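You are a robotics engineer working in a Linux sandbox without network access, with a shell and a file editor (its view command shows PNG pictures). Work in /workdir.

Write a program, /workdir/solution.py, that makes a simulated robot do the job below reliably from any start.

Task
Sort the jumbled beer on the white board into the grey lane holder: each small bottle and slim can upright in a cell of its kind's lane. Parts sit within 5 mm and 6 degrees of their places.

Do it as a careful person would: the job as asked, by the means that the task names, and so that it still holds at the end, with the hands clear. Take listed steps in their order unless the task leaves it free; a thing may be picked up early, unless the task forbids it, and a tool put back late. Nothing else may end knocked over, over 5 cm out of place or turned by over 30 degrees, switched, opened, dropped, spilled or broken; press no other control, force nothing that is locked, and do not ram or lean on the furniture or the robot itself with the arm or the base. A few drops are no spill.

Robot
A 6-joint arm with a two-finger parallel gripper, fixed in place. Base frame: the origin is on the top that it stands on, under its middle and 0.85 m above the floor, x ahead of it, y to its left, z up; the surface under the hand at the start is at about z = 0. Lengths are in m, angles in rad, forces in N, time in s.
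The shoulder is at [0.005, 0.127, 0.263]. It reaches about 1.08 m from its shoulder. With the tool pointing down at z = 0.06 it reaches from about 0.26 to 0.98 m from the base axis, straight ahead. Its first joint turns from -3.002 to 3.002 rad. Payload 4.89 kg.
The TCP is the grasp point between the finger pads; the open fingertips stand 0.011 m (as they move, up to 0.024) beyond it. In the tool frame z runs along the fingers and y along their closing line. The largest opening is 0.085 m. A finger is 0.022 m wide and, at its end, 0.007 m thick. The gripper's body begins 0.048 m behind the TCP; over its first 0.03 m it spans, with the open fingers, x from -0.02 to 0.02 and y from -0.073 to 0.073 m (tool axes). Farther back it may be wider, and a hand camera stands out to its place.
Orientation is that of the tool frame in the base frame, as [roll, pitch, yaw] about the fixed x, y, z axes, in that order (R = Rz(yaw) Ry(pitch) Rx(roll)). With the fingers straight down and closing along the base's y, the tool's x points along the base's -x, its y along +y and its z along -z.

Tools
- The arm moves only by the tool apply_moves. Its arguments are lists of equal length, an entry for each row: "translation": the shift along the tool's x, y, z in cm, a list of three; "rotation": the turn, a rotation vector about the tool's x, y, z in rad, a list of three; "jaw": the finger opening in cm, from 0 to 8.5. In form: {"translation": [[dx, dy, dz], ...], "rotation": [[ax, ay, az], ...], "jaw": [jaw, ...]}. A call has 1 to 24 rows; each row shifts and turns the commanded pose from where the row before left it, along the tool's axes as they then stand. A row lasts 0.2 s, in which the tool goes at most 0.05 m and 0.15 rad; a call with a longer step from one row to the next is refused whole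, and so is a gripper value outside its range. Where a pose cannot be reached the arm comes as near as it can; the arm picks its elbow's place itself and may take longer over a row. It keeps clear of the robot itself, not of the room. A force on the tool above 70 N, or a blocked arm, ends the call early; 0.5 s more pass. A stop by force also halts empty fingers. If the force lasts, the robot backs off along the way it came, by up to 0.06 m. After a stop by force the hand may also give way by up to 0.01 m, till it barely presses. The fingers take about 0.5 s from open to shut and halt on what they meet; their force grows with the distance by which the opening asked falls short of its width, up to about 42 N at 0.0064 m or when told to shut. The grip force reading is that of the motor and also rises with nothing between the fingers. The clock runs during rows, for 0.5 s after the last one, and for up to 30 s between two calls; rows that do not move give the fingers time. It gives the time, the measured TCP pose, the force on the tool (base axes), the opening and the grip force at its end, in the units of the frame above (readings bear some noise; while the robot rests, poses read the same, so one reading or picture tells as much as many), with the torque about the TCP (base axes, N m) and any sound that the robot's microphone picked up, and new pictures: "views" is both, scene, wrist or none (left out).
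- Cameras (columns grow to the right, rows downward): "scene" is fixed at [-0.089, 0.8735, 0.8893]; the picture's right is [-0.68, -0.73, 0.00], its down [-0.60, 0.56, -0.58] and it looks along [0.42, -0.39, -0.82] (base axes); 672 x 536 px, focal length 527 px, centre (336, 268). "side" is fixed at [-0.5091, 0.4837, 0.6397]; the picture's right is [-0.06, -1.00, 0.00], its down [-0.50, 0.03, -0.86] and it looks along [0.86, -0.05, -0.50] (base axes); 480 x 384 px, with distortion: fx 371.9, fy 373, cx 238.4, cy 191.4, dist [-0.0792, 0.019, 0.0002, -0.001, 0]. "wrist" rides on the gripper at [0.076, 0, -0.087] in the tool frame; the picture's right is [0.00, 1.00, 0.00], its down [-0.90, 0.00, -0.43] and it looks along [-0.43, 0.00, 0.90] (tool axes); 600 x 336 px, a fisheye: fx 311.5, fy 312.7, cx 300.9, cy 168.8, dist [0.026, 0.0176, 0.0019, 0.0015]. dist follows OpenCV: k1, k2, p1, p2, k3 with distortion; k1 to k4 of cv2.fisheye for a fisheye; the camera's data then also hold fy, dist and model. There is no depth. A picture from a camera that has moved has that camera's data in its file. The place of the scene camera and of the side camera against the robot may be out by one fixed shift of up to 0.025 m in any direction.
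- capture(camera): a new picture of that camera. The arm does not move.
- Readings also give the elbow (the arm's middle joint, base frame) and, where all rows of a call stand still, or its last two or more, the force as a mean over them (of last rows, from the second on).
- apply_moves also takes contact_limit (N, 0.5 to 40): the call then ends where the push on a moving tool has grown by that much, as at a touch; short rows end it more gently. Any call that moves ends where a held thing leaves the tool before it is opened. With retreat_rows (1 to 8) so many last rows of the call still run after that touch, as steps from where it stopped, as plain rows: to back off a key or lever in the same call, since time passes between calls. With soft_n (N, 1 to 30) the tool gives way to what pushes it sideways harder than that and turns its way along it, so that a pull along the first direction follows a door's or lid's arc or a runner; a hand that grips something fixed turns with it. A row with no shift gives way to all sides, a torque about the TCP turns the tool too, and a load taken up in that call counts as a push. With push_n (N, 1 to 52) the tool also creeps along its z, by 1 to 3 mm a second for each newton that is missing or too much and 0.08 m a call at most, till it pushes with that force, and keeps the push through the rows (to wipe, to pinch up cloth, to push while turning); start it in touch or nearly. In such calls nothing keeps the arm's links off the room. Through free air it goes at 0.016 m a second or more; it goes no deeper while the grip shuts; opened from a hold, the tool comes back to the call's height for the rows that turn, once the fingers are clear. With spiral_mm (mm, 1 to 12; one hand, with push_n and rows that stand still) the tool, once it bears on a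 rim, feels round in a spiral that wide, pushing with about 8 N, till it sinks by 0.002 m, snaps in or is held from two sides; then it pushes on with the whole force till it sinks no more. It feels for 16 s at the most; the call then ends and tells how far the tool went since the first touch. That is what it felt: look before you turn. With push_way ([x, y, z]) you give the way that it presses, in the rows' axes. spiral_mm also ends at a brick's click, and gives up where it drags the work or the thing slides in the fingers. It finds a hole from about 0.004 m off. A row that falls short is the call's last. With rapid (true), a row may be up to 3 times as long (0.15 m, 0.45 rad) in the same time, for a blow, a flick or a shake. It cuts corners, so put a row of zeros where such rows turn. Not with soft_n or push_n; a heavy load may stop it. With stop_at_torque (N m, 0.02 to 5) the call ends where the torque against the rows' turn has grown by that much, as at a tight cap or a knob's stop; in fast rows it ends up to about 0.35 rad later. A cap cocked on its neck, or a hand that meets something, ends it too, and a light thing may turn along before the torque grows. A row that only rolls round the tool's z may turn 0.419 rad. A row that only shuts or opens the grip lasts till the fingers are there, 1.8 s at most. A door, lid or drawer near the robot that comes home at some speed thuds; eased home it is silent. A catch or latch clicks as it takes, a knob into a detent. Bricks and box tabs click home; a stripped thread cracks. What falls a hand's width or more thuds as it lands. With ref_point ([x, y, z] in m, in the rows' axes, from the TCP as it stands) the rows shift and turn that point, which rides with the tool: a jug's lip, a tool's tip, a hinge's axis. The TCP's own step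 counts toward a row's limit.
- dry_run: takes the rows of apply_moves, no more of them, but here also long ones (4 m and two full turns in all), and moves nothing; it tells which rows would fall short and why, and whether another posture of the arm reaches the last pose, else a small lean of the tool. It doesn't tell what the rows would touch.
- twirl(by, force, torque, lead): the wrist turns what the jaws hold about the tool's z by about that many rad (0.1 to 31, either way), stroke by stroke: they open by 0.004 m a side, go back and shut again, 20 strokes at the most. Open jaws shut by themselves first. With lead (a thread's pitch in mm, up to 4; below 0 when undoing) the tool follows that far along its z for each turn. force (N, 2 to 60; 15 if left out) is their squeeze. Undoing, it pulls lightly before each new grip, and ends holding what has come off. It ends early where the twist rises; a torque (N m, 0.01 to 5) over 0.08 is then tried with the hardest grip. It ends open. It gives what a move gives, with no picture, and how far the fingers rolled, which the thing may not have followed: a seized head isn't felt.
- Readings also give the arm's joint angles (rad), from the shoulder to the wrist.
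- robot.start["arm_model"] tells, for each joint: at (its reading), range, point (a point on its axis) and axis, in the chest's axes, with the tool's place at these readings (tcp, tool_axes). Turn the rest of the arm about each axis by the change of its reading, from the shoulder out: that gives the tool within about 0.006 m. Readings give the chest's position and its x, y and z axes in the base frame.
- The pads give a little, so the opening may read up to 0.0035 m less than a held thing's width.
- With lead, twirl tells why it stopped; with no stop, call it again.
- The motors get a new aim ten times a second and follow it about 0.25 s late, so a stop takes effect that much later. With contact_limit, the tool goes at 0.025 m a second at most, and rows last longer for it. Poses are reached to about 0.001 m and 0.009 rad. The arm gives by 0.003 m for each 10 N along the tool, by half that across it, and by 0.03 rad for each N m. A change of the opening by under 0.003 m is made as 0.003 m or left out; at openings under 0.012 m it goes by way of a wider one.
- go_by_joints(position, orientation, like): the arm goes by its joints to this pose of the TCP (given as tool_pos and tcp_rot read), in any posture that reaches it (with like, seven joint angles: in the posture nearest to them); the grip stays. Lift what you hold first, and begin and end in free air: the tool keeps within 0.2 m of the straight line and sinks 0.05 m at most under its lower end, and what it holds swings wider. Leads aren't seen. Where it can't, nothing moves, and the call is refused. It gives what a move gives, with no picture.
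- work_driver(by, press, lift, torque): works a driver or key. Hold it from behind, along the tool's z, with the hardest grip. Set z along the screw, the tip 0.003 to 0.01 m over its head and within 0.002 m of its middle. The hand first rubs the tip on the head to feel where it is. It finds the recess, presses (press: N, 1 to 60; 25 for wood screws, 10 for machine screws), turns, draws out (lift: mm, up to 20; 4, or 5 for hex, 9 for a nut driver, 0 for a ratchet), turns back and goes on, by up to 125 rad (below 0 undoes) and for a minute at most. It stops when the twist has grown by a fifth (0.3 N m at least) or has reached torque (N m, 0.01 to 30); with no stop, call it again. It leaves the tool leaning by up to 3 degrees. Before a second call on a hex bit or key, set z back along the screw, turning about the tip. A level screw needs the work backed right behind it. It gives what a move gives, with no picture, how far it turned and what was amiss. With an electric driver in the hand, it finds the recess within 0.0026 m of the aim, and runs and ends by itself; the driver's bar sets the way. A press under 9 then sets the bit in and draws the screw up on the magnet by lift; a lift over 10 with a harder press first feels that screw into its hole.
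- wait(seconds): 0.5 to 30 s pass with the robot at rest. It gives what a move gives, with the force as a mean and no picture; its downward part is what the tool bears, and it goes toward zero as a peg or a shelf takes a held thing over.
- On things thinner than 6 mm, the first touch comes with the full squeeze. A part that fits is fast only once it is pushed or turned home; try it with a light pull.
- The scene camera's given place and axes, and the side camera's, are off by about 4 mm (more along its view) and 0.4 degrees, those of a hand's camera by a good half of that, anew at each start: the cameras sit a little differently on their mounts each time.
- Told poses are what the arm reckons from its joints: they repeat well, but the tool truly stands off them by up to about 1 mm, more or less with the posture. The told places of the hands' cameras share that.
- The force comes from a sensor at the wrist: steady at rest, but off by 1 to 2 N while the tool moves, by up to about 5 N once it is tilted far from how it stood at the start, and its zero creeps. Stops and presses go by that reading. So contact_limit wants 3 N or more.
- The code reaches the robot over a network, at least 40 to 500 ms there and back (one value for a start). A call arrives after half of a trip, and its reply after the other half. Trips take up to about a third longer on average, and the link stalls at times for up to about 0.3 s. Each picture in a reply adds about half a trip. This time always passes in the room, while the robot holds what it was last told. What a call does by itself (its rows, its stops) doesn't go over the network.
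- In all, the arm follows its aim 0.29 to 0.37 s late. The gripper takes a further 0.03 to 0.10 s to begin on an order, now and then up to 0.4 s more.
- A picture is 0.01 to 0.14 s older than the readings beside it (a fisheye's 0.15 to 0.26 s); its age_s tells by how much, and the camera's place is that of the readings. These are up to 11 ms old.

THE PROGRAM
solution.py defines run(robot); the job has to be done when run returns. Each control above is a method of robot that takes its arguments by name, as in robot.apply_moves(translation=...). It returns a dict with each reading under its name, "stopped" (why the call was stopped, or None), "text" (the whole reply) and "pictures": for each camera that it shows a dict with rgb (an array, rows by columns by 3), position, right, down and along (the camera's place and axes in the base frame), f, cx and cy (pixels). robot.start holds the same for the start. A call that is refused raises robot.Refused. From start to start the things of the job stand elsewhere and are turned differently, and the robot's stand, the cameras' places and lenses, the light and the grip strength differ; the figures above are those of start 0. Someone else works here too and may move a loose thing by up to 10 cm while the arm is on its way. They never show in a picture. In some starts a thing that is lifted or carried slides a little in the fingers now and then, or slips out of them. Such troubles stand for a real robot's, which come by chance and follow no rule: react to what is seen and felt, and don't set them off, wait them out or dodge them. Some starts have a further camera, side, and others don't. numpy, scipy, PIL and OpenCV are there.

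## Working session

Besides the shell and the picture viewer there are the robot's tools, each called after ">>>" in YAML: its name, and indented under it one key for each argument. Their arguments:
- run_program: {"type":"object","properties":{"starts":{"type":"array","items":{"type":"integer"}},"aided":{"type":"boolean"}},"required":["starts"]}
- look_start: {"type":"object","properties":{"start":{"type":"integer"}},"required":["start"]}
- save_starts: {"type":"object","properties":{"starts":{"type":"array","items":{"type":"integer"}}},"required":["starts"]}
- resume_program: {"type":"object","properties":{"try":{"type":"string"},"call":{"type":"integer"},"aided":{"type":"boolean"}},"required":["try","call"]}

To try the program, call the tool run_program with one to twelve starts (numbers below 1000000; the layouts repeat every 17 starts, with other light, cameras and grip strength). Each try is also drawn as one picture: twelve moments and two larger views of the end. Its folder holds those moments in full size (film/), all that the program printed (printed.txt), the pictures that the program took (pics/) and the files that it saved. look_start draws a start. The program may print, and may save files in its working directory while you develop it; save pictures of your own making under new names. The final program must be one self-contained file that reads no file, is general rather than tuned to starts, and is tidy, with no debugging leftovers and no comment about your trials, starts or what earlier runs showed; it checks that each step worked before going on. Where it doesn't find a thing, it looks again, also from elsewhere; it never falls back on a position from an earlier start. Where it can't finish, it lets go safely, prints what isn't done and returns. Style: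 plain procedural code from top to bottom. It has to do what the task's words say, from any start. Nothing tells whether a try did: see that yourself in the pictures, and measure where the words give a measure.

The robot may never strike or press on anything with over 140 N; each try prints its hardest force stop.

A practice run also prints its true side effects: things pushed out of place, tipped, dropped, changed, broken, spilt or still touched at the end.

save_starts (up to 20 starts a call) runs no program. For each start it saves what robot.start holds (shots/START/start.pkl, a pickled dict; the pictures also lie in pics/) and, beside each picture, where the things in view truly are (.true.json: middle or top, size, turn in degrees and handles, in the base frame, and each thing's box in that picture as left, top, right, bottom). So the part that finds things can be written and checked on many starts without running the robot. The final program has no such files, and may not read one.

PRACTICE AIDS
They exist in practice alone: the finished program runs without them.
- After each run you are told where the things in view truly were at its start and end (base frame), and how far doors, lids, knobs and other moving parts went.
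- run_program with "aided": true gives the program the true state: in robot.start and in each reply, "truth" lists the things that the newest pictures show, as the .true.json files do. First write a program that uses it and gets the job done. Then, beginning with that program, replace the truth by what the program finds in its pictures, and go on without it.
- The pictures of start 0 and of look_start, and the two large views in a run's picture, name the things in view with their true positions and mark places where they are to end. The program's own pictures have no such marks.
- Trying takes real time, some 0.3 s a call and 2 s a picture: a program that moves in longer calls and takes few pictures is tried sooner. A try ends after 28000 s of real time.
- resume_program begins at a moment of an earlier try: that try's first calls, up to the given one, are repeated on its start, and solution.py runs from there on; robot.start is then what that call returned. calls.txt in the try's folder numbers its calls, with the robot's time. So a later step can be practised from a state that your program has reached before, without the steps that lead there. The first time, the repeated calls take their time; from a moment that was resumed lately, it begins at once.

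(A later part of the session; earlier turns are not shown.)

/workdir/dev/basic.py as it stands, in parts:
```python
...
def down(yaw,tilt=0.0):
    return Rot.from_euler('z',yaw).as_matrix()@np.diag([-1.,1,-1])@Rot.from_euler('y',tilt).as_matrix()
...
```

View /tmp/m.png

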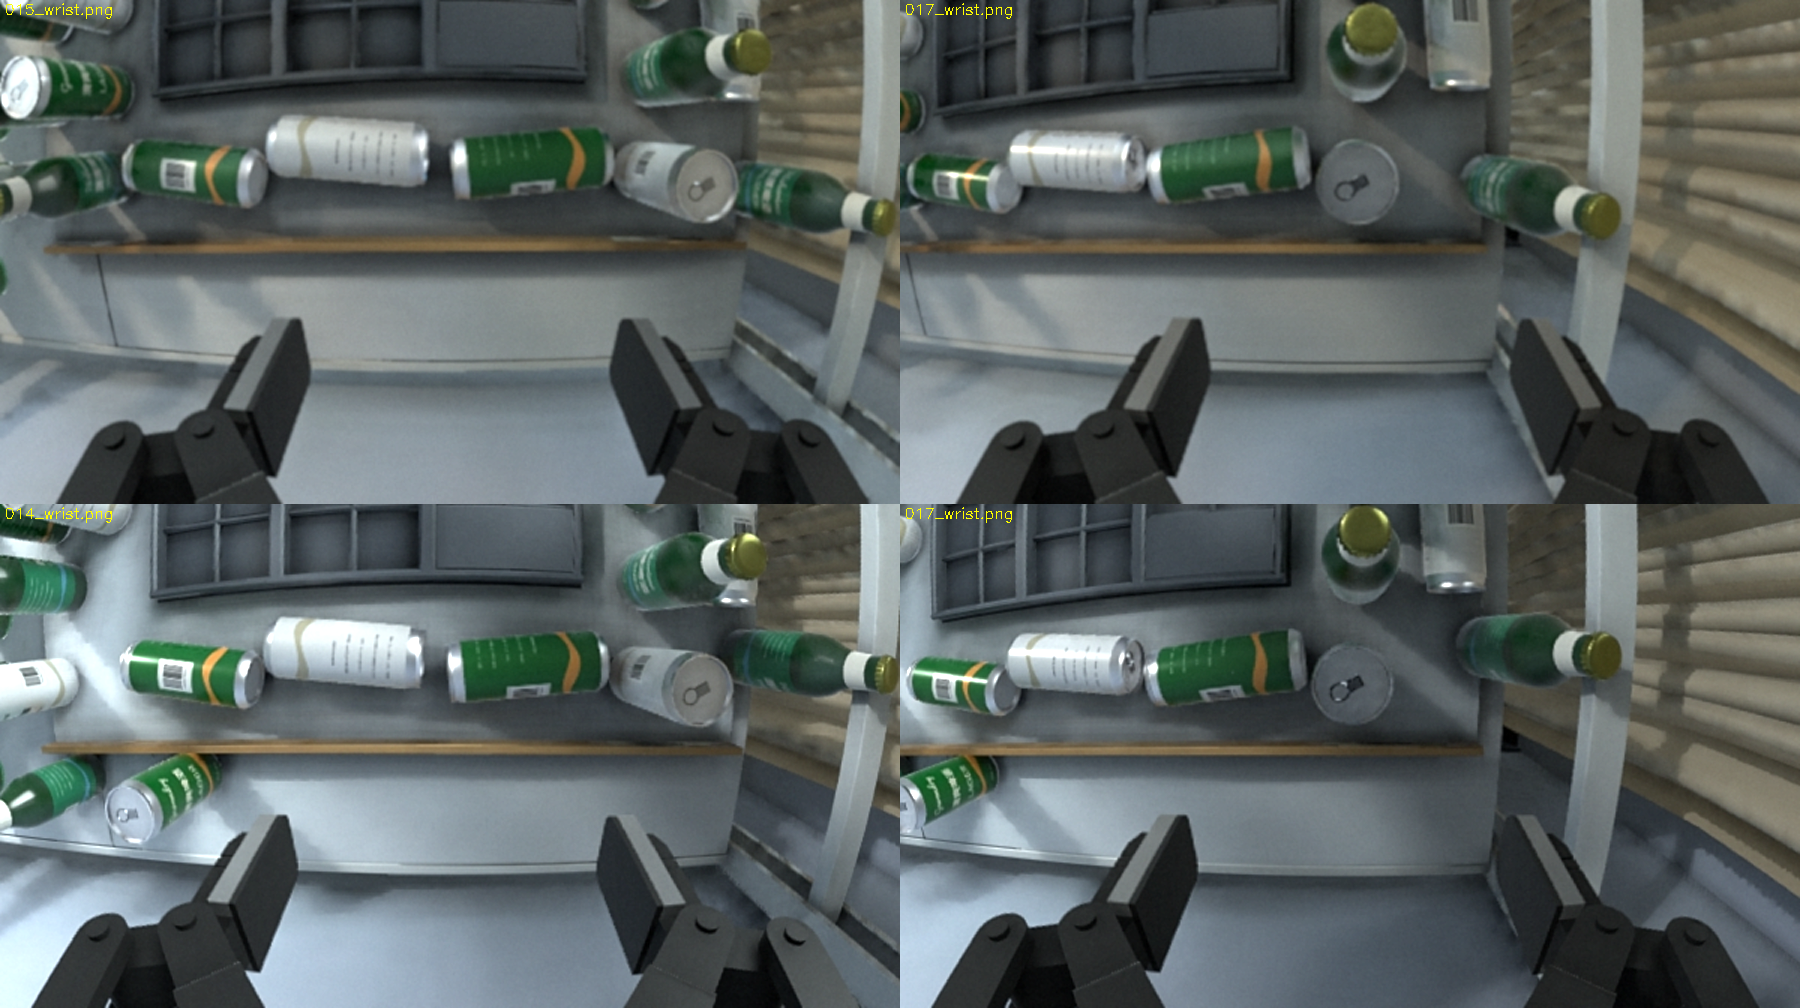

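```bash
mkdir -p /workdir/src && cd /workdir && cat > src/a_head.py <<'E'
"""Sorts the small bottles and slim cans on the board into the cells of the lane holder.

A pose is [x, y, z, heading, roll, pitch] of the TCP; zero angles point the fingers straight down.
An item is a dict with its kind, the middle of its foot and the unit vector from foot to top.
"""
import re

import cv2
import numpy as np
from scipy.ndimage import gaussian_filter1d, maximum_filter
from scipy.optimize import least_squares
from scipy.sparse import coo_matrix
from scipy.sparse.csgraph import dijkstra
from scipy.spatial import cKDTree
from scipy.spatial.transform import Rotation

UP = np.array([0.0, 0.0, 1.0])
OPEN = 0.085

# The things to be sorted.
LENGTH = {"bottle": 0.175, "wheat": 0.134, "lager": 0.134}
RADIUS = {"bottle": 0.0275, "wheat": 0.0265, "lager": 0.0265}
CAP_RADIUS = 0.0145

# The holder and the rack, measured from the middle of the holder (x to the back, y to the left).
LANES = {"lager": -0.134, "wheat": 0.0, "bottle": 0.1335}
CELLS = [(kind, x, y + side) for kind, y in LANES.items() for x in (-0.064, 0.0, 0.064)
         for side in (-0.0315, 0.0315) if kind != "bottle" or x < 0.03]
BOARD_Z, CELL_Z, DIVIDER_Z = 0.009, 0.013, 0.0205
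BOARD = (-0.1265, 0.25, -0.391, 0.386)
HOLDER = (-0.1215, 0.1035, -0.204, 0.204)
STORE = (-0.40, 0.37, -0.43, 0.42)
RACK = np.array([
    [-0.60, 0.40, -1.20, 0.42, -0.10, 0.0],          # shelf and table
    [*BOARD, -0.10, BOARD_Z],
    [*HOLDER, -0.10, 0.034],
    [-0.1215, -0.098, -0.204, 0.204, -0.10, 0.05],   # label rail
    [0.2435, 0.2565, -0.391, 0.386, -0.10, 0.03],    # batten
    [0.3735, 1.00, -1.20, 1.00, -0.10, 1.50],        # back wall
    [-0.04, 0.40, 0.416, 0.448, 0.134, 0.158],       # cross bar
    [-0.1265, -0.04, 0.409, 0.50, -0.10, 1.50],      # upright
    [-0.28, -0.1265, 0.385, 0.60, -0.10, 0.60],      # snack bags
    [0.04, 0.40, -1.20, -0.436, -0.10, 0.31],        # tall stock bottles
    [-0.13, 0.04, -1.20, -0.49, -0.10, 0.18],        # big stock cans
])
STAND = np.array([[-0.125, 0.155, -0.125, 0.125, -0.10, 0.10], [-0.015, 0.135, -0.075, 0.075, 0.0, 0.34]])
SHOULDER = np.array([0.06, 0.0, 0.263])

# What is known so far about the room, the arm and the hand camera.
room = {}
arm = {}


E
cat > src/b_geom.py <<'E'
# ---------------------------------------------------------------- geometry

def unit(v):
    return v / (np.linalg.norm(v, axis=-1, keepdims=True) + 1e-12)


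def to_base(points):
    return np.asarray(points, float) @ room["turn"].T + room["origin"]


def to_rack(points):
    return (np.asarray(points, float) - room["origin"]) @ room["turn"]


def within(box, q, margin=0.0):
    x, y = q[..., 0], q[..., 1]
    return (x > box[0] - margin) & (x < box[1] + margin) & (y > box[2] - margin) & (y < box[3] + margin)


def grid(box, step):
    xs, ys = np.arange(box[0], box[1], step), np.arange(box[2], box[3], step)
    return np.stack(np.broadcast_arrays(xs[:, None], ys[None], 0.0), -1)


def floor_under(points):
    q = to_rack(points)
    return room["origin"][2] + np.where(within(HOLDER, q), CELL_Z, np.where(within(BOARD, q), BOARD_Z, 0.0))


def cell_foot(index):
    return to_base([*CELLS[index][1:], CELL_Z])


def along(item, share):
    return item["foot"] + share * LENGTH[item["kind"]] * item["axis"]


def lean(item):
    return float(np.arccos(np.clip(item["axis"][2], -1, 1)))


def cell_of(item):
    """The cell that the item stands in, or None."""
    for index in range(len(CELLS)):
        off = item["foot"] - cell_foot(index)
        if np.hypot(off[0], off[1]) < 0.0055 and abs(off[2]) < 0.004 and lean(item) < 0.07:
            return index
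    return None


def is_sorted(item):
    index = cell_of(item)
    return index is not None and CELLS[index][0] == item["kind"]


def axes_of(pose):
    return Rotation.from_euler("ZXY", pose[..., 3:] + [0, 0, np.pi]).as_matrix()


def pose_of(position, axes, heading=None):
    """The pose for these tool axes; its heading is the one nearest to the given one, or that the wrist can take."""
    pose = np.concatenate([position, Rotation.from_matrix(axes * [-1, 1, -1]).as_euler("ZXY")], -1)
    if heading is None:
        joints = arm_posture(pose)[0]
        heading = joints[..., 0] - joints[..., 5]
    pose[..., 3] += 2 * np.pi * np.round((heading - pose[..., 3]) / (2 * np.pi))
    return pose


def shifted(pose, shift):
    return pose + np.concatenate([shift, np.zeros_like(shift)], -1)


def arm_posture(pose):
    """Joint angles, how far the arm is stretched (cosine of the elbow's bend) and points along its links."""
    axes = axes_of(pose)
    tool = axes[..., 2]
    wrist = pose[..., :3] - 0.2421 * tool - SHOULDER
    span = np.maximum(np.hypot(wrist[..., 0], wrist[..., 1]), 0.135)
    q1 = np.arctan2(wrist[..., 1], wrist[..., 0]) - np.arcsin(0.134 / span)
    out = np.stack([np.cos(q1), np.sin(q1), 0 * q1], -1)
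    side = np.cross(UP, out)
    q5 = np.arccos(np.clip((tool * side).sum(-1), -1, 1))
    swing = np.arctan2(-(tool * out).sum(-1), -tool[..., 2])
    link = np.cos(swing)[..., None] * out - np.sin(swing)[..., None] * UP
    knee = wrist - 0.1 * link
    far, high = (knee * out).sum(-1), knee[..., 2]
    stretch = (far ** 2 + high ** 2 - 0.425 ** 2 - 0.392 ** 2) / (2 * 0.425 * 0.392)
    q3 = np.arccos(np.clip(stretch, -1, 1))
    q2 = np.arctan2(far, high) - np.arctan2(0.392 * np.sin(q3), 0.425 + 0.392 * np.cos(q3))
    q6 = np.arctan2((axes[..., 0] * np.cross(link, tool)).sum(-1), -(axes[..., 0] * link).sum(-1))
    elbow = 0.425 * (np.sin(q2)[..., None] * out + np.cos(q2)[..., None] * UP)
    forearm_end = knee - 0.127 * side
    points = [wrist + 0.04 * tool, wrist, knee + 0.05 * link, knee, knee - 0.06 * side, forearm_end]
    points += [forearm_end + share * (elbow - forearm_end) for share in (0.17, 0.34, 0.5)]
    return np.stack([q1, q2, q3, q2 + q3 - swing, q5, q6], -1), stretch, np.stack(points, -2) + SHOULDER


def in_reach(poses):
    """Whether the arm takes these poses within its joints' ranges and clear of itself."""
    joints, stretch, _ = arm_posture(poses)
    q1, q2, q3, q4, q5, q6 = joints.T
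    least_q2 = np.interp(q1, [0.35, 0.45, 0.55, 0.65, 0.85, 1.2, 1.45, 1.75],
                         [-0.85, -0.70, -0.40, -0.33, -0.27, -0.25, -0.17, -0.04])
    fine = (stretch < 0.9) & (q3 < 2.75) & (q2 > least_q2) & (q4 < 3.85) & (q4 > 0.0) & (np.abs(q5 - np.pi / 2) < 1.1)
    fine &= (np.abs(q6) < 2.9) & (np.abs(q1 - q6 - poses[:, 3]) < 2.0)
    for pose in room["shunned"]:
        fine &= np.abs((poses - pose) / [0.03, 0.03, 0.03, 0.4, 0.2, 0.1]).max(1) > 1
    return fine


def hand_balls(width):
    """Balls (x, y, z, radius in the tool frame) that cover the hand at this opening."""
    half = width / 2
    ahead = np.sqrt(0.0575 ** 2 - (half - 0.0057) ** 2) - 0.044
    finger = [(x, half + 0.004, ahead + z, 0.004) for x in (-0.0075, 0.0075) for z in (0.0075, -0.002, -0.011, -0.02)]
    for side in (-1, 1):
        finger += [(side * 0.006, half + 0.011, ahead - 0.024, 0.006), (side * 0.006, half + 0.0255, ahead - 0.04, 0.0085),
                   (side * 0.013, half + 0.0075, ahead - 0.0335, 0.007), (side * 0.012, half / 2 + 0.01, ahead / 2 - 0.0555, 0.008)]
    finger += [(0, half + 0.018, -0.06, 0.015), (0, 0.053, -0.08, 0.018), (0, 0.028, -0.068, 0.02), (0, 0.02, -0.095, 0.032)]
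    body = [(0, 0, -0.068, 0.02), (0, 0, -0.118, 0.04), (0, 0, -0.145, 0.041), (0, 0, -0.175, 0.043),
            (-0.04, 0, -0.125, 0.02), (0.08, 0, -0.097, 0.028), (0.05, 0, -0.115, 0.022)]
    return np.concatenate([finger, np.array(finger) * [1, -1, 1, 1], body])


def carried(item, pose):
    """The item as seen from the tool at this pose."""
    axes = axes_of(pose)
    return dict(item, foot=(item["foot"] - pose[:3]) @ axes, axis=item["axis"] @ axes)


def placed(load, pose):
    axes = axes_of(pose)
    return dict(load, foot=pose[:3] + axes @ load["foot"], axis=axes @ load["axis"])


def cross_axes(axis):
    first = unit(np.cross(axis, UP if abs(axis[2]) < 0.7 else [0.0, 1.0, 0.0]))
    return first, np.cross(axis, first)


def item_balls(item):
    radius, length = RADIUS[item["kind"]], LENGTH[item["kind"]]
    first, second = cross_axes(item["axis"])
    rim = [(radius - 0.007) * (np.cos(t) * first + np.sin(t) * second) for t in np.arange(6) * np.pi / 3]
    balls = [(*(item["foot"] + h * item["axis"]), radius) for h in np.linspace(0.026, 0.108, 6)]
    balls += [(*(item["foot"] + 0.007 * item["axis"] + out), 0.007) for out in rim]
    if item["kind"] == "bottle":
        balls += [(*(item["foot"] + h * item["axis"]), 0.016) for h in (0.14, 0.162)]
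    else:
        balls += [(*(item["foot"] + (length - 0.007) * item["axis"] + out), 0.007) for out in rim]
    return np.array(balls)


def box_distance(points, boxes):
    nearest = np.full(points.shape[:-1], 1.0, np.float32)
    for box in boxes.astype(np.float32):
        x, y, z = (np.maximum(box[2 * i] - points[..., i], points[..., i] - box[2 * i + 1]) for i in range(3))
        outside = np.sqrt(np.maximum(x, 0) ** 2 + np.maximum(y, 0) ** 2 + np.maximum(z, 0) ** 2)
        nearest = np.minimum(nearest, outside + np.minimum(np.maximum(np.maximum(x, y), z), 0))
    return nearest


def item_distance(points, item):
    offset = points - item["foot"].astype(np.float32)
    height = offset @ item["axis"].astype(np.float32)
    out = np.sqrt(np.maximum(np.einsum("...i,...i", offset, offset) - height ** 2, 0))
    parts = [(0.132, RADIUS["bottle"]), (0.175, 0.016)] if item["kind"] == "bottle" else [(0.134, RADIUS[item["kind"]])]
    nearest = 1.0
    for top, radius in parts:
        a, b = out - radius, np.maximum(-height, height - top)
        nearest = np.minimum(nearest, np.hypot(np.maximum(a, 0), np.maximum(b, 0)) + np.minimum(np.maximum(a, b), 0))
    return nearest


def clearance(poses, balls, items, boxes=RACK):
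    """For each pose the least distance of the balls and the arm from the items and the rack; -1 where out of reach."""
    least = np.full(len(poses), -1.0)
    fine = in_reach(poses)
    if fine.any():
        poses = poses[fine]
        links = arm_posture(poses)[2]
        centres = poses[:, None, :3] + balls[:, :3] @ axes_of(poses).transpose(0, 2, 1)
        centres = np.concatenate([centres, links], 1).astype(np.float32)
        gap = np.minimum(box_distance(to_rack(centres).astype(np.float32), boxes), box_distance(centres, STAND))
        for item in items:
            near = np.linalg.norm(centres - along(item, 0.5).astype(np.float32), axis=-1) < 0.18
            gap[near] = np.minimum(gap[near], item_distance(centres[near], item))
        least[fine] = (gap - np.append(balls[:, 3], np.full(links.shape[1], 0.05))).min(1)
    return least


def line(start, end, step=0.012):
    count = int(max(np.linalg.norm((end - start)[:3]) / step, np.linalg.norm((end - start)[3:]) / (6 * step))) + 2
    return np.linspace(start, end, count)


def lowest(poses, balls):
    return poses[:, 2] + (axes_of(poses)[:, 2] @ balls[:, :3].T - balls[:, 3]).min(1)


def find_route(start, goal, balls, items, levels, boxes=RACK):
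    """Corner poses of a free way from start to goal that keeps the lowest point as low as the levels allow, or None."""
    spots = to_base(grid((-0.36, 0.36, -0.39, 0.40), 0.03)).reshape(-1, 3)[:, :2]
    detour = np.linalg.norm(spots - start[:2], axis=1) + np.linalg.norm(spots - goal[:2], axis=1)
    spots = np.concatenate([[start[:2], goal[:2]], spots[detour < np.linalg.norm(goal[:2] - start[:2]) + 0.3]])
    behind, ahead = np.linalg.norm(spots - start[:2], axis=1), np.linalg.norm(spots - goal[:2], axis=1)
    share = np.append([0, 1], behind[2:] / (behind[2:] + ahead[2:] + 1e-9))
    flat = np.column_stack([spots, 0 * share, start[3:] + share[:, None] * (goal - start)[3:]])
    flat[:, 2] -= lowest(flat, balls)
    nodes = np.concatenate([shifted(flat, (level + room["origin"][2]) * UP) for level in levels] + [[start, goal]])
    first, last = len(nodes) - 2, len(nodes) - 1

    def effort(poses, gaps):
        aloft = np.maximum(lowest(poses, balls) - levels[0], 0)
        return 1 + 25 * aloft + 150 * np.maximum(0.03 - gaps, 0) + 2 * ~within((-0.1, 0.33, -0.36, 0.33), to_rack(poses[:, :3]))

    def spread(a, b):
        return np.linalg.norm((a - b)[..., :3], axis=-1) + 0.02 * np.linalg.norm((a - b)[..., 3:], axis=-1) + 1e-4

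    gaps = clearance(nodes, balls, items, boxes)
    index = np.arange(len(nodes))
    column = (index % len(flat) < 2) | (index >= first)
    usable = (gaps > np.where(column, min(0.004, gaps[first] - 0.001, gaps[last] - 0.001), 0.014)) & (gaps > -1)
    places = np.column_stack([nodes[:first, :2], index[:first] // len(flat) * 0.03])
    pairs = cKDTree(places).query_pairs(0.044, output_type="ndarray")
    ends = [(first + end, level * len(flat) + end) for end in (0, 1) for level in range(len(levels))]
    pairs = np.concatenate([pairs, ends, [(first, last)]])
    pairs = pairs[usable[pairs].all(1)]
    rate = effort(nodes, gaps)
    costs = spread(nodes[pairs[:, 0]], nodes[pairs[:, 1]]) * rate[pairs].mean(1)
    costs[pairs.min(1) >= first] *= 3
    for _ in range(60):
        graph = coo_matrix((costs, pairs.T), (len(nodes),) * 2)
        total, before = dijkstra(graph, directed=False, indices=first, return_predecessors=True)
        if not np.isfinite(total[last]):
            return None
        chain = [last]
        while chain[0] != first:
            chain.insert(0, before[chain[0]])
        corners, at = [start], 0
        while at < len(chain) - 1:
            for to in range(len(chain) - 1, at, -1):
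                poses = line(nodes[chain[at]], nodes[chain[to]])
                seen = clearance(poses, balls, items, boxes)
                cost = spread(poses[0], poses[-1]) * effort(poses, seen).mean()
                if (seen.min() > min(0.02, gaps[chain[at:to + 1]].min() - 0.002)
                        and (to == at + 1 or cost < total[chain[to]] - total[chain[at]] + 0.03)):
                    break
            else:
                break
            corners.append(nodes[chain[to]])
            at = to
        if at == len(chain) - 1:
            return corners
        keep = ~np.isin(pairs, chain[at:at + 2]).all(1)
        pairs, costs = pairs[keep], costs[keep]
    return None


E
cat > src/c_plan.py <<'E'
# ---------------------------------------------------------------- planning

HEADINGS = np.arange(24) * np.pi / 12
CARRY_LEVELS = (0.05, 0.085, 0.125, 0.168, 0.21)
TRAVEL_LEVELS = (0.225, 0.27, 0.33)
OVER_ITEMS = np.concatenate([RACK, [[-0.15, *STORE[1:], 0.0, 0.19]]])


def raised(poses, balls, level):
    return shifted(poses, np.maximum(level + room["origin"][2] - lowest(poses, balls), 0)[:, None] * UP)


def shaft_clearance(poses, width, items):
    """The clearance of the empty hand at these poses and on its way straight up from them to over all items."""
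    balls = hand_balls(width)
    gaps = clearance(poses, balls, items)
    for rise in (0.012, 0.025, 0.045, 0.07, 0.1, 0.135, 0.17, 0.25):
        open_ = gaps > 0
        if open_.any():
            higher = np.minimum(shifted(poses[open_], rise * UP), raised(poses[open_], balls, 0.21))
            gaps[open_] = np.minimum(gaps[open_], clearance(higher, balls, items) + 0.1 * rise * (rise < 0.05))
    return gaps


def tightness(gaps):
    return np.where(gaps > 0.003, 400 * np.maximum(0.012 - gaps, 0) + 20 * np.maximum(0.04 - gaps, 0), np.inf)


def grasp_pose(item, grasp):
    """The tool pose of a grasp: (direction to close along, pitch against the item's axis, height on the item, ...)."""
    across = unit(grasp["across"] - (grasp["across"] @ item["axis"]) * item["axis"])
    frame = np.column_stack([np.cross(across, item["axis"]), across, item["axis"]])
    point = item["foot"] + grasp["height"] * item["axis"] + 0.007 * UP * (lean(item) > 1)
    return pose_of(point, frame @ Rotation.from_euler("y", np.pi + grasp["pitch"]).as_matrix())


def find_grasps(item, others):
    """The ways to take hold of the item that leave room for the hand, cheapest first."""
    bottle, length, grasps = item["kind"] == "bottle", LENGTH[item["kind"]], []
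    width = 2 * RADIUS[item["kind"]]
    if lean(item) < 0.8:
        width = 2 * CAP_RADIUS if bottle else width
        for heading in HEADINGS:
            for pitch in (0, -0.2, 0.2, -0.35, 0.35, -0.5, 0.5, -0.7, 0.7):
                depth = 0.004 if bottle else 0.011 + 0.008 * abs(pitch)
                grasps.append(dict(across=np.array([-np.sin(heading), np.cos(heading), 0]), pitch=pitch, height=length - depth,
                                   width=width, opening=width + (0.026 if bottle else 0.02), cost=(3 if bottle else 6) * abs(pitch)))
    else:
        for side in (-1, 1):
            across = side * unit(np.cross(UP, item["axis"]))
            for slant in (0.7, 0.5, 0.3, 0.1, -0.1):
                for height in (0.08,) if bottle else (0.105, 0.085, 0.067):
                    for opening in (width + 0.024, width + 0.013):
                        grasps.append(dict(across=across, pitch=side * (slant - np.pi / 2), height=height, width=width, opening=opening,
                                           cost=2 * abs(slant - 0.5) + 12 * abs(height - 0.085) + 60 * (OPEN - opening)))
    poses = np.array([grasp_pose(item, grasp) for grasp in grasps])
    costs = np.array([grasp["cost"] for grasp in grasps])
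    lying = lean(item) >= 0.8
    for opening in {grasp["opening"] for grasp in grasps}:
        rows = [i for i, grasp in enumerate(grasps) if grasp["opening"] == opening]
        costs[rows] += tightness(shaft_clearance(poses[rows], opening, others + [item] * lying))
    return [dict(grasps[i], pose=poses[i], cost=costs[i]) for i in np.argsort(costs) if np.isfinite(costs[i])]


def free_cells(kind, others):
    """The empty cells of a lane as (cost, foot): first those that leave the others and the lying items in reach."""
    cells = []
    for index, (lane, x, y) in enumerate(CELLS):
        foot = cell_foot(index)
        probe = (foot + np.outer([0.01, 0.05, 0.09, 0.13], UP)).astype(np.float32)
        if lane == kind and all(item_distance(probe, other).min() > 0.029 for other in others):
            hinders = sum(max(0, 0.12 - np.linalg.norm((along(other, 1.6) - foot)[:2])) for other in others if lean(other) > 0.8)
            cells.append((20 * (x + 0.064) - 4 * (y - LANES[lane]) * np.sign(LANES[lane]) * -1 + 40 * hinders, foot))
    return cells


def free_spots(item, others):
    """Roomy places on the board where an item can stand for a while, as (cost, foot)."""
    feet = grid((BOARD[0] + 0.05, BOARD[1] - 0.05, BOARD[2] + 0.06, BOARD[3] - 0.05), 0.015).reshape(-1, 3) + BOARD_Z * UP
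    gaps = box_distance(feet.astype(np.float32), RACK[2:])
    feet = to_base(feet)
    for other in others:
        gaps = np.minimum(gaps, item_distance((feet + 0.03 * UP).astype(np.float32), other))
    costs = 40 * np.maximum(0.08 - gaps, 0) + 3 * np.linalg.norm(feet - along(item, 0.5), axis=1) + 10 * np.abs(to_rack(feet)[:, 0] - 0.17) ** 2
    costs[gaps < 0.045] = np.inf
    spots = []
    while len(spots) < 10 and np.isfinite(costs.min()):
        best = costs.argmin()
        spots.append((costs[best], feet[best]))
        costs[np.linalg.norm(feet - feet[best], axis=1) < 0.05] = np.inf
    return spots


def setting_pose(load, foot, heading):
    """The tool pose at which the load stands upright on foot; the tool turned no more than needed from heading."""
    pitch = np.arctan2(load["axis"][0], -load["axis"][2])
    pose = np.zeros(np.shape(heading) + (6,))
    pose[..., 3], pose[..., 4], pose[..., 5] = heading, np.arcsin(load["axis"][1]), pitch
    pose[..., :3] = foot - axes_of(pose) @ load["foot"]
    return pose


def find_settings(load, grasp, places, others):
    """The ways to stand the load on one of the places that leave room for the hand, cheapest first."""
    headings = np.arange(-12, 24) * np.pi / 12 + np.arctan2(room["turn"][1, 0], room["turn"][0, 0])
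    poses = np.concatenate([setting_pose(load, foot, headings) for _, foot in places])
    costs = np.repeat([cost for cost, _ in places], len(headings)) + 0.15 * np.abs(poses[:, 3] - grasp["pose"][3])
    costs += tightness(shaft_clearance(poses, grasp["width"] + 0.011, others))
    return [dict(pose=poses[i], foot=places[i // len(headings)][1], cost=costs[i]) for i in np.argsort(costs) if np.isfinite(costs[i])]


def find_carry(start, goal, load, width, others):
    """Corner poses from where the load rests to just over the goal, or None."""
    balls = np.concatenate([hand_balls(width), item_balls(load)])
    clear = shifted(start, 0.012 * UP)
    ways = []
    for aside in [np.zeros(3)] + [0.03 * np.array([np.cos(t), np.sin(t), 0]) for t in HEADINGS[::3]]:
        lifted = raised(shifted(clear, aside)[None], balls, CARRY_LEVELS[0] + 0.03 * aside.any())[0]
        way = [clear, shifted(clear, aside), lifted] if aside.any() else [lifted]
        poses = np.concatenate([line(a, b) for a, b in zip([clear] + way, way)])
        gaps = clearance(poses, balls, others, RACK[5:])
        ways.append((min(gaps.min(), 0.005) + 0.3 * min(gaps.mean(), 0.015) - 0.001 * aside.any(), way))
        if gaps.min() > 0.005 or within(HOLDER, to_rack(start[:3]), 0.02):
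            break
    way = max(ways, key=lambda entry: entry[0])[1]
    route = find_route(way[-1], raised(goal[None], balls, CARRY_LEVELS[0])[0], balls, others, CARRY_LEVELS)
    return route and way + route[1:]


def plan_item(item, others, worst):
    """The cheapest way found to bring the item to a cell, or else to stand it on the board; None if dearer than worst."""
    ready = lean(item) < 0.07
    places = free_cells(item["kind"], others) if ready else free_spots(item, others)
    options, pitches = [], {}
    for grasp in find_grasps(item, others) if places else []:
        key = (round(grasp["pitch"], 2), grasp["height"], grasp["opening"])
        if grasp["cost"] < worst and len(pitches) < 8 or key in pitches:
            load = carried(item, grasp["pose"])
            if key not in pitches:
                pitches[key] = [0, find_settings(load, grasp, places, others)]
            pitches[key][0] += 1
            if pitches[key][0] <= 3:
                options += [(grasp["cost"] + setting["cost"], grasp, setting, load) for setting in pitches[key][1]]
    options.sort(key=lambda option: option[0])
    failed = []
    for cost, grasp, setting, load in options:
        both = np.append(grasp["pose"], setting["pose"])
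        if cost > worst or len(failed) >= 5:
            break
        if all(np.abs((both - other) / np.tile([0.03, 0.03, 0.03, 0.9, 0.2, 0.1], 2)).max() > 1 for other in failed):
            carry = find_carry(grasp["pose"], setting["pose"], load, grasp["width"], others)
            if carry:
                return dict(item=item, grasp=grasp, setting=setting, carry=carry, cost=cost, to_cell=ready)
            failed.append(both)
    return None


def plan_next():
    """A plan for the item that is best dealt with next, or None."""
    items = room["items"]
    loose = [item for item in items if not is_sorted(item) and item.get("tries", 0) < 5]
    lying = [along(item, 1.0) for item in loose if lean(item) > 0.8]

    def turn(item):
        hinders = min([np.linalg.norm(along(item, 0.5) - top) for top in lying], default=0)
        return item.get("tries", 0) // 2, not item.get("stood"), lean(item) < 0.8, hinders

    for worst in (4.5, 7, 12, 40):
        for item in sorted(loose, key=turn):
            plan = plan_item(item, [other for other in items if other is not item], worst)
            if plan:
                return plan
    return None


E
cat > dev/truth.py <<'E'
import numpy as np, json, glob
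KIND={'small pilsner bottle':'bottle','slim wheat can':'wheat','slim lager can':'lager'}
def items_of(truth):
    out=[]
    for t in truth:
        if t['name'] not in KIND: continue
        k=KIND[t['name']]; L=0.175 if k=='bottle' else 0.134
        c=np.array(t['centre'],float); tilt=np.radians(t['tilt'])
        if t['tilt']>60: a=np.radians(t['yaw']-90); ax=np.array([np.cos(a)*np.sin(tilt),np.sin(a)*np.sin(tilt),np.cos(tilt)])
        elif t['tilt']>6: ax=np.array([0,np.sin(tilt),np.cos(tilt)])
        else: ax=np.array([0,0,1.])
        if t['tilt']==0: c[2]=t['foot_top_z'][0]+L/2
        if t['tilt']==90 and abs(c[2]-0.035)<0.0011 and k!='bottle': c[2]=0.0355
        out.append(dict(kind=k,foot=c-ax*L/2,axis=ax))
    return out
def layout(s):
    T={}
    for f in glob.glob(f'/workdir/shots/{s}/pics/*.true.json'):
        for t in json.load(open(f))['things']: T[(t['name'],tuple(t['centre']))]=t
    return items_of(list(T.values()))
E
cat > dev/plansim.py <<'E'
import sys,time,numpy as np
sys.path.insert(0,'/workdir/dev')
from truth import *
for p in ('a_head','b_geom','c_plan'): exec(compile(open(f'/workdir/src/{p}.py').read(),p,'exec'))
np.set_printoptions(precision=3,suppress=True,linewidth=200)
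def sim(items,verbose=True):
    room.update(origin=np.array([0.2615,0.476,0]),turn=np.eye(3),shunned=[],items=items)
    n=0; T=time.time(); worst=0; high=0
    while True:
        t=time.time(); plan=plan_next()
        if not plan: break
        it=plan['item']; g=plan['grasp']; s=plan['setting']; load=carried(it,g['pose'])
        balls=np.concatenate([hand_balls(g['width']),item_balls(load)])
        lv=lowest(np.array(plan['carry']),balls); others=[o for o in items if o is not it]
        g1=shaft_clearance(g['pose'][None],g['opening'],others)[0]; g2=shaft_clearance(s['pose'][None],g['width']+.011,others)[0]
        if verbose: print(f"{it['kind']:6} {along(it,.5)[:2]} lean{lean(it):.1f} h{g['pose'][3]:5.2f} p{g['pose'][5]:5.2f} H{g['height']:.3f} o{g['opening']:.3f} gap{g1*1e3:3.0f} -> {s['foot'][:2]} h{s['pose'][3]:5.2f} p{s['pose'][5]:5.2f} gap{g2*1e3:3.0f} cost{plan['cost']:4.1f} n{len(lv)} lev{lv.max():.3f} {time.time()-t:.1f}s")
        new=placed(load,s['pose']); it.update(foot=new['foot'],axis=new['axis'],stood=not plan['to_cell']); n+=1; worst=max(worst,plan['cost']); high+=lv.max()>0.1
        if n>40: break
    left=[(i['kind'],along(i,.5)) for i in items if not is_sorted(i)]
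    print(len(items),'items',n,'moves left',left,'worst',round(worst,1),'high',high,round(time.time()-T),'s')
if __name__=='__main__':
    for s in sys.argv[2:]: sim(layout(int(s)),sys.argv[1]=='v')
E
python3 dev/plansim.py v 0
```

```text
lager  [0.436 0.627] lean1.6 h-1.47 p 0.50 H0.105 o0.077 gap 16 -> [0.44  0.625] h 0.26 p-1.07 gap 28 cost 2.5 n3 lev0.050 0.2s
lager  [0.44  0.625] lean0.0 h 0.79 p-0.00 H0.123 o0.073 gap 43 -> [0.262 0.373] h 0.79 p-0.00 gap 83 cost 1.2 n3 lev0.085 0.6s
wheat  [0.424 0.472] lean1.6 h-1.68 p-0.50 H0.105 o0.077 gap 16 -> [0.44  0.475] h-1.05 p 1.07 gap 35 cost 2.2 n3 lev0.050 0.4s
wheat  [0.44  0.475] lean0.0 h 0.00 p-0.00 H0.123 o0.073 gap 71 -> [0.198 0.507] h 0.00 p-0.00 gap 64 cost 0.0 n3 lev0.085 0.5s
bottle [0.436 0.207] lean0.0 h 2.09 p 0.00 H0.171 o0.055 gap 33 -> [0.198 0.578] h 1.57 p-0.00 gap 41 cost 0.1 n4 lev0.085 0.8s
lager  [0.436 0.32 ] lean1.6 h 1.41 p-0.10 H0.085 o0.077 gap 16 -> [0.44  0.325] h 1.57 p 1.47 gap 38 cost 2.6 n2 lev0.050 0.2s
lager  [0.44  0.325] lean0.0 h-0.00 p-0.00 H0.123 o0.073 gap 68 -> [0.198 0.373] h 0.00 p-0.00 gap 34 cost 2.1 n4 lev0.085 0.4s
bottle [0.422 0.845] lean0.0 h 1.57 p-0.20 H0.171 o0.055 gap 33 -> [0.198 0.641] h 1.57 p-0.20 gap 33 cost 1.0 n7 lev0.085 0.6s
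bottle [0.354 0.741] lean0.0 h 0.00 p-0.00 H0.171 o0.055 gap 57 -> [0.262 0.578] h 0.00 p-0.00 gap 35 cost 1.2 n2 lev0.050 0.5s
wheat  [0.259 0.21 ] lean0.0 h 0.79 p-0.00 H0.123 o0.073 gap 23 -> [0.198 0.445] h 1.57 p-0.00 gap 33 cost 0.6 n4 lev0.085 0.6s
wheat  [0.174 0.175] lean1.6 h 1.71 p 0.70 H0.085 o0.077 gap 15 -> [0.44 0.46] h 2.09 p-0.87 gap 37 cost 3.3 n6 lev0.125 0.5s
wheat  [0.44 0.46] lean0.0 h-0.00 p-0.00 H0.123 o0.073 gap103 -> [0.326 0.445] h 0.52 p-0.00 gap 47 cost 2.6 n2 lev0.050 0.4s
wheat  [0.442 0.735] lean0.0 h 0.00 p-0.00 H0.123 o0.073 gap 87 -> [0.326 0.507] h 1.57 p-0.00 gap 32 cost 3.0 n3 lev0.050 0.4s
lager  [0.262 0.738] lean0.0 h 1.83 p 0.20 H0.121 o0.073 gap 50 -> [0.198 0.31 ] h 1.57 p 0.20 gap 20 cost 1.8 n5 lev0.085 0.5s
lager  [0.349 0.212] lean0.0 h 0.79 p-0.00 H0.123 o0.073 gap 21 -> [0.326 0.31 ] h-0.52 p-0.00 gap 45 cost 3.3 n2 lev0.050 0.4s
bottle [0.346 0.127] lean0.0 h-1.05 p 0.00 H0.171 o0.055 gap 32 -> [0.262 0.641] h-0.79 p-0.00 gap 20 cost 2.0 n5 lev0.085 0.5s
wheat  [0.436 0.125] lean0.0 h 0.26 p-0.00 H0.123 o0.073 gap 14 -> [0.262 0.507] h 0.79 p-0.00 gap  8 cost 4.1 n6 lev0.168 0.5s
lager  [0.256 0.126] lean0.0 h 0.79 p 0.20 H0.121 o0.073 gap 28 -> [0.262 0.31 ] h 0.79 p 0.20 gap  3 cost 7.1 n2 lev0.050 0.7s
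16 items 18 moves left [('wheat', array([0.302, 0.82 , 0.035])), ('lager', array([0.172, 0.777, 0.035]))] worst 7.1 high 2 9 s
```

```bash
cd /workdir && cat > src/c_plan.py <<'E'
# ---------------------------------------------------------------- planning

HEADINGS = np.arange(24) * np.pi / 12
CARRY_LEVELS = (0.05, 0.085, 0.125, 0.168, 0.21)
TRAVEL_LEVELS = (0.225, 0.27, 0.33)
OVER_ITEMS = np.concatenate([RACK, [[-0.15, *STORE[1:], 0.0, 0.19]]])
RELEASE = 0.011


def raised(poses, balls, level):
    return shifted(poses, np.maximum(level + room["origin"][2] - lowest(poses, balls), 0)[:, None] * UP)


def backed_off(poses, back, rise):
    """The poses after a retreat by rise: the first part along back, the rest straight up."""
    return shifted(poses, min(rise, 0.1) * back + max(rise - 0.1, 0) * UP)


def shaft_clearance(poses, back, width, items):
    """The clearance of the empty hand at these poses and on its way back from them to over all items."""
    balls = hand_balls(width)
    gaps = clearance(poses, balls, items)
    for rise in (0.012, 0.025, 0.045, 0.07, 0.1, 0.135, 0.17, 0.2):
        higher = backed_off(poses, back, rise)
        rows = (gaps > 0) & (higher[:, 2] < 0.265 + room["origin"][2])
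        if rows.any():
            gaps[rows] = np.minimum(gaps[rows], clearance(higher[rows], balls, items))
    return gaps


def tightness(gaps):
    return np.where(gaps > 0.003, 400 * np.maximum(0.01 - gaps, 0) + 20 * np.maximum(0.03 - gaps, 0), np.inf)


def grasp_pose(item, grasp):
    """The tool pose of a grasp, which gives a line to close along, a pitch against the item's axis and a height on it."""
    across = unit(grasp["across"] - (grasp["across"] @ item["axis"]) * item["axis"])
    frame = np.column_stack([np.cross(across, item["axis"]), across, item["axis"]])
    point = item["foot"] + grasp["height"] * item["axis"] + grasp["shallow"] * grasp["back"]
    return pose_of(point, frame @ Rotation.from_euler("y", np.pi + grasp["pitch"]).as_matrix())


def top_grasps(item):
    bottle = item["kind"] == "bottle"
    width = 2 * (CAP_RADIUS if bottle else RADIUS[item["kind"]])
    return [dict(across=np.array([-np.sin(heading), np.cos(heading), 0]), back=UP, pitch=pitch, shallow=0.0,
                 height=LENGTH[item["kind"]] - (0.004 if bottle else 0.011 + 0.008 * abs(pitch)),
                 width=width, opening=width + (0.026 if bottle else 0.02), cost=4 * abs(pitch))
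            for heading in HEADINGS for pitch in (0, -0.2, 0.2, -0.35, 0.35, -0.5, 0.5, -0.7, 0.7)]


def side_grasps(item):
    width, grasps = 2 * RADIUS[item["kind"]], []
    for roll in (0, -0.2, 0.2, -0.35, 0.35):
        level = unit(np.cross(UP, item["axis"]))
        across = np.cos(roll) * level + np.sin(roll) * np.cross(item["axis"], level)
        for side in (-1, 1):
            for slant in (0.7, 0.5, 0.3, 0.1, -0.1):
                for height in (0.075,) if item["kind"] == "bottle" else (0.1, 0.08, 0.06):
                    for room_left in (0.024, 0.013):
                        grasps.append(dict(across=side * across, back=np.cross(item["axis"], across), pitch=side * (slant - np.pi / 2),
                                           shallow=0.005 + 0.022 * abs(roll), height=height, width=width, opening=width + room_left,
                                           cost=abs(slant - 0.5) + 12 * abs(height - 0.08) + 3 * abs(roll) + (room_left < 0.02)))
    return grasps


def find_grasps(item, others):
    """The ways to take hold of the item that leave room for the hand, cheapest first."""
    lying = lean(item) > 0.8
    grasps = side_grasps(item) if lying else top_grasps(item)
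    poses = np.array([grasp_pose(item, grasp) for grasp in grasps])
    costs, openings, backs = (np.array([grasp[key] for grasp in grasps], float) for key in ("cost", "opening", "back"))
    for opening in set(openings):
        rows = openings == opening
        costs[rows] += tightness(shaft_clearance(poses[rows], backs[rows], opening, others + [item] * lying))
    return [dict(grasps[i], pose=poses[i], cost=costs[i]) for i in np.argsort(costs) if np.isfinite(costs[i])]


def free_cells(kind, others):
    """The empty cells of a lane as (cost, foot); cheap are those that leave the other cells and lying items in reach."""
    cells = []
    for index, (lane, x, y) in enumerate(CELLS):
        foot = cell_foot(index)
        probe = (foot + np.outer([0.01, 0.05, 0.09, 0.13], UP)).astype(np.float32)
        if lane == kind and all(item_distance(probe, other).min() > RADIUS[kind] + 0.002 for other in others):
            hinders = sum(max(0, 0.1 - np.linalg.norm((along(other, 1.5) - foot)[:2])) for other in others if lean(other) > 0.8)
            cells.append((40 * x + 25 * abs(y) + 60 * hinders, foot))
    return [(cost - min(cost for cost, _ in cells), foot) for cost, foot in cells]


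def free_spots(item, others):
    """Roomy places on the board where an item can stand for a while, as (cost, foot)."""
    local = grid((BOARD[0] + 0.05, BOARD[1] - 0.05, BOARD[2] + 0.06, BOARD[3] - 0.05), 0.015).reshape(-1, 3) + BOARD_Z * UP
    feet = to_base(local)
    gaps = box_distance(local.astype(np.float32), RACK[2:])
    for other in others:
        gaps = np.minimum(gaps, item_distance((feet + 0.03 * UP).astype(np.float32), other))
    costs = 40 * np.maximum(0.07 - gaps, 0) + 3 * np.linalg.norm(feet - along(item, 0.5), axis=1) + 10 * (local[:, 0] - 0.17) ** 2
    costs[(gaps < 0.045) | ~in_reach(np.column_stack([feet + 0.25 * UP, 0 * feet]))] = np.inf
    spots = []
    while len(spots) < 12 and np.isfinite(costs.min()):
        best = costs.argmin()
        spots.append((costs[best], feet[best]))
        costs[np.linalg.norm(feet - feet[best], axis=1) < 0.06] = np.inf
    return spots


def setting_pose(load, foot, heading):
    """The tool pose with this heading at which the load stands upright on foot."""
    pose = np.zeros(np.shape(heading) + (6,))
    pose[..., 3], pose[..., 4], pose[..., 5] = heading, -np.arcsin(load["axis"][1]), np.arctan2(load["axis"][0], -load["axis"][2])
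    pose[..., :3] = foot - axes_of(pose) @ load["foot"]
    return pose


def find_settings(load, width, places, others):
    """The ways to stand the load on one of the places that leave room for the hand."""
    headings = np.arange(-12, 24) * np.pi / 12 + np.arctan2(room["turn"][1, 0], room["turn"][0, 0])
    poses = np.concatenate([setting_pose(load, foot, headings) for _, foot in places])
    costs = np.repeat([cost for cost, _ in places], len(headings))
    costs = costs + tightness(shaft_clearance(poses, UP, width + RELEASE, others + [placed(load, pose) for pose in poses[:0]]))
    return [dict(pose=poses[i], foot=places[i // len(headings)][1], cost=costs[i]) for i in np.nonzero(np.isfinite(costs))[0]]


def find_carry(start, goal, load, width, others):
    """Corner poses from where the load rests to just over the goal, or None."""
    balls = np.concatenate([hand_balls(width), item_balls(load)])
    clear = shifted(start, 0.012 * UP)
    ways = []
    for aside in [np.zeros(3)] + [0.03 * np.array([np.cos(t), np.sin(t), 0]) for t in HEADINGS[::3]]:
        lifted = raised(shifted(clear, aside)[None], balls, CARRY_LEVELS[0] + 0.03 * aside.any())[0]
        way = [clear, shifted(clear, aside), lifted] if aside.any() else [lifted]
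        gaps = clearance(np.concatenate([line(a, b) for a, b in zip([clear] + way, way)]), balls, others, RACK[5:])
        ways.append((min(gaps.min(), 0.005) + 0.3 * min(gaps.mean(), 0.015) - 0.001 * aside.any(), way))
        if gaps.min() > 0.005 or within(HOLDER, to_rack(start[:3]), 0.02):
            break
    way = max(ways, key=lambda entry: entry[0])[1]
    route = find_route(way[-1], raised(goal[None], balls, CARRY_LEVELS[0])[0], balls, others, CARRY_LEVELS)
    return route and way + route[1:]


def plan_move(item, grasps, places, others, worst):
    """The cheapest way found to bring the item to one of the places; None if there is none within the worst cost."""
    options, settings, counts = [], {}, {}
    for grasp in grasps if places else []:
        key = (round(grasp["pitch"], 2), grasp["height"])
        counts[key] = counts.get(key, 0) + 1
        if grasp["cost"] < worst and counts[key] <= 3 and (key in settings or len(settings) < 10):
            load = carried(item, grasp["pose"])
            if key not in settings:
                settings[key] = find_settings(load, grasp["width"], places, others)
            options += [(grasp["cost"] + setting["cost"] + 0.15 * abs(setting["pose"][3] - grasp["pose"][3]), grasp, setting, load)
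                        for setting in settings[key]]
    failed = []
    for cost, grasp, setting, load in sorted(options, key=lambda option: option[0]):
        both = np.append(grasp["pose"], setting["pose"])
        if cost > worst or len(failed) >= 5:
            break
        if all(np.abs((both - other) / np.tile([0.05, 0.05, 0.05, 0.9, 0.3, 0.3], 2)).max() > 1 for other in failed):
            setting = dict(setting, pose=setting_pose(load, setting["foot"], setting["pose"][3]))
            carry = find_carry(grasp["pose"], setting["pose"], load, grasp["width"], others)
            if carry:
                return dict(item=item, grasp=grasp, setting=setting, carry=carry, cost=cost)
            failed.append(both)
    return None


def plan_next():
    """A plan for the item that is best dealt with next: into a cell, or first upright onto a free spot. Else None."""
    items = room["items"]
    loose = [item for item in items if not is_sorted(item) and item.get("tries", 0) < 6]
    lying = [along(item, 1.0) for item in loose if lean(item) > 0.8]

    def urgency(item):
        hinders = min([np.linalg.norm(along(item, 0.5) - top) for top in lying], default=0)
        return item.get("tries", 0) // 2, not item.get("stood"), lean(item) < 0.8, hinders

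    grasps = {}
    for worst in (4, 6, 9, 40):
        for item in sorted(loose, key=urgency):
            others = [other for other in items if other is not item]
            if id(item) not in grasps:
                grasps[id(item)] = find_grasps(item, others)
            upright = lean(item) < 0.07
            plan = upright and plan_move(item, grasps[id(item)], free_cells(item["kind"], others), others, worst)
            if not plan and (not upright or worst > 4 and not item.get("stood")):
                plan = plan_move(item, grasps[id(item)], free_spots(item, others), others, worst)
            if plan:
                return plan
    return None


E
sed -i "s/stood=not plan\['to_cell'\]/stood=True/; s/shaft_clearance(g\['pose'\]\[None\],/shaft_clearance(g['pose'][None],g['back'],/; s/shaft_clearance(s\['pose'\]\[None\],/shaft_clearance(s['pose'][None],UP,/; s/p{g\['pose'\]\[5\]:5.2f} H/r{g['pose'][4]:5.2f} p{g['pose'][5]:5.2f} H/" dev/plansim.py
python3 dev/plansim.py v 0
```

```text
lager  [0.436 0.627] lean1.6 h-1.47 r 0.00 p 0.70 H0.080 o0.077 gap 14 -> [0.44  0.625] h 0.26 p-0.87 gap 28 cost 1.2 n2 lev0.050 0.3s
lager  [0.44  0.625] lean0.0 h 0.52 r 0.00 p-0.00 H0.123 o0.073 gap 33 -> [0.198 0.373] h 0.52 p-0.00 gap 68 cost 0.0 n3 lev0.085 0.5s
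wheat  [0.174 0.175] lean1.6 h 1.71 r-0.20 p 0.70 H0.100 o0.077 gap 10 -> [0.44 0.61] h 2.09 p-0.87 gap 48 cost 3.2 n6 lev0.168 0.6s
wheat  [0.44 0.61] lean0.0 h-0.00 r 0.00 p 0.00 H0.123 o0.073 gap 36 -> [0.198 0.507] h 0.00 p-0.00 gap 46 cost 0.0 n3 lev0.085 0.4s
wheat  [0.424 0.472] lean1.6 h-1.68 r 0.00 p-0.70 H0.080 o0.077 gap 13 -> [0.44  0.475] h-1.05 p 0.87 gap 33 cost 1.0 n2 lev0.050 0.7s
wheat  [0.44  0.475] lean0.0 h 0.79 r-0.00 p 0.00 H0.123 o0.073 gap 77 -> [0.198 0.445] h 1.57 p-0.00 gap 33 cost 0.1 n3 lev0.085 0.4s
bottle [0.436 0.207] lean0.0 h 1.31 r 0.00 p 0.00 H0.171 o0.055 gap 31 -> [0.198 0.578] h 1.31 p-0.00 gap 35 cost 0.0 n4 lev0.085 0.8s
lager  [0.436 0.32 ] lean1.6 h 1.41 r 0.00 p-0.10 H0.080 o0.077 gap 16 -> [0.44  0.325] h 1.57 p 1.47 gap 33 cost 1.1 n2 lev0.050 0.4s
lager  [0.44  0.325] lean0.0 h 1.57 r-0.00 p 0.20 H0.121 o0.073 gap 84 -> [0.198 0.31 ] h 1.57 p 0.20 gap 28 cost 0.8 n3 lev0.085 0.4s
bottle [0.422 0.845] lean0.0 h 1.57 r 0.00 p-0.20 H0.171 o0.055 gap 33 -> [0.198 0.641] h 1.57 p-0.20 gap 33 cost 0.8 n7 lev0.085 0.6s
bottle [0.354 0.741] lean0.0 h 0.00 r 0.00 p-0.00 H0.171 o0.055 gap 57 -> [0.262 0.578] h 0.00 p-0.00 gap 35 cost 0.0 n2 lev0.050 0.4s
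wheat  [0.302 0.82 ] lean1.6 h 0.05 r 0.20 p 0.50 H0.080 o0.077 gap 11 -> [0.44 0.64] h 1.57 p-1.07 gap 28 cost 2.1 n6 lev0.168 0.5s
wheat  [0.44 0.64] lean0.0 h 0.79 r 0.00 p-0.00 H0.123 o0.073 gap 31 -> [0.262 0.445] h 0.00 p-0.00 gap 26 cost 0.2 n3 lev0.085 0.3s
lager  [0.262 0.738] lean0.0 h 0.52 r 0.00 p-0.00 H0.123 o0.073 gap 30 -> [0.262 0.373] h 0.79 p-0.00 gap  8 cost 1.2 n4 lev0.085 0.5s
wheat  [0.442 0.735] lean0.0 h 0.79 r 0.00 p-0.00 H0.123 o0.073 gap 91 -> [0.262 0.507] h 0.79 p-0.00 gap  7 cost 1.5 n3 lev0.085 0.4s
wheat  [0.259 0.21 ] lean0.0 h 0.79 r 0.00 p-0.00 H0.123 o0.073 gap 23 -> [0.326 0.445] h 0.00 p-0.00 gap 26 cost 0.3 n3 lev0.085 0.4s
lager  [0.349 0.212] lean0.0 h 0.79 r 0.00 p-0.00 H0.123 o0.073 gap 21 -> [0.262 0.31 ] h 0.79 p-0.00 gap  7 cost 1.7 n2 lev0.050 0.4s
lager  [0.256 0.126] lean0.0 h-0.00 r 0.00 p 0.20 H0.121 o0.073 gap 26 -> [0.326 0.31 ] h 0.00 p 0.20 gap 30 cost 2.5 n4 lev0.050 0.3s
bottle [0.346 0.127] lean0.0 h-0.79 r 0.00 p-0.00 H0.171 o0.055 gap 32 -> [0.262 0.641] h-0.79 p-0.00 gap 20 cost 0.2 n4 lev0.085 0.4s
wheat  [0.436 0.125] lean0.0 h 0.52 r 0.00 p-0.00 H0.123 o0.073 gap 14 -> [0.326 0.507] h 0.79 p-0.00 gap  7 cost 1.8 n3 lev0.050 0.4s
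16 items 20 moves left [('lager', array([0.172, 0.777, 0.035]))] worst 3.2 high 2 9 s
```

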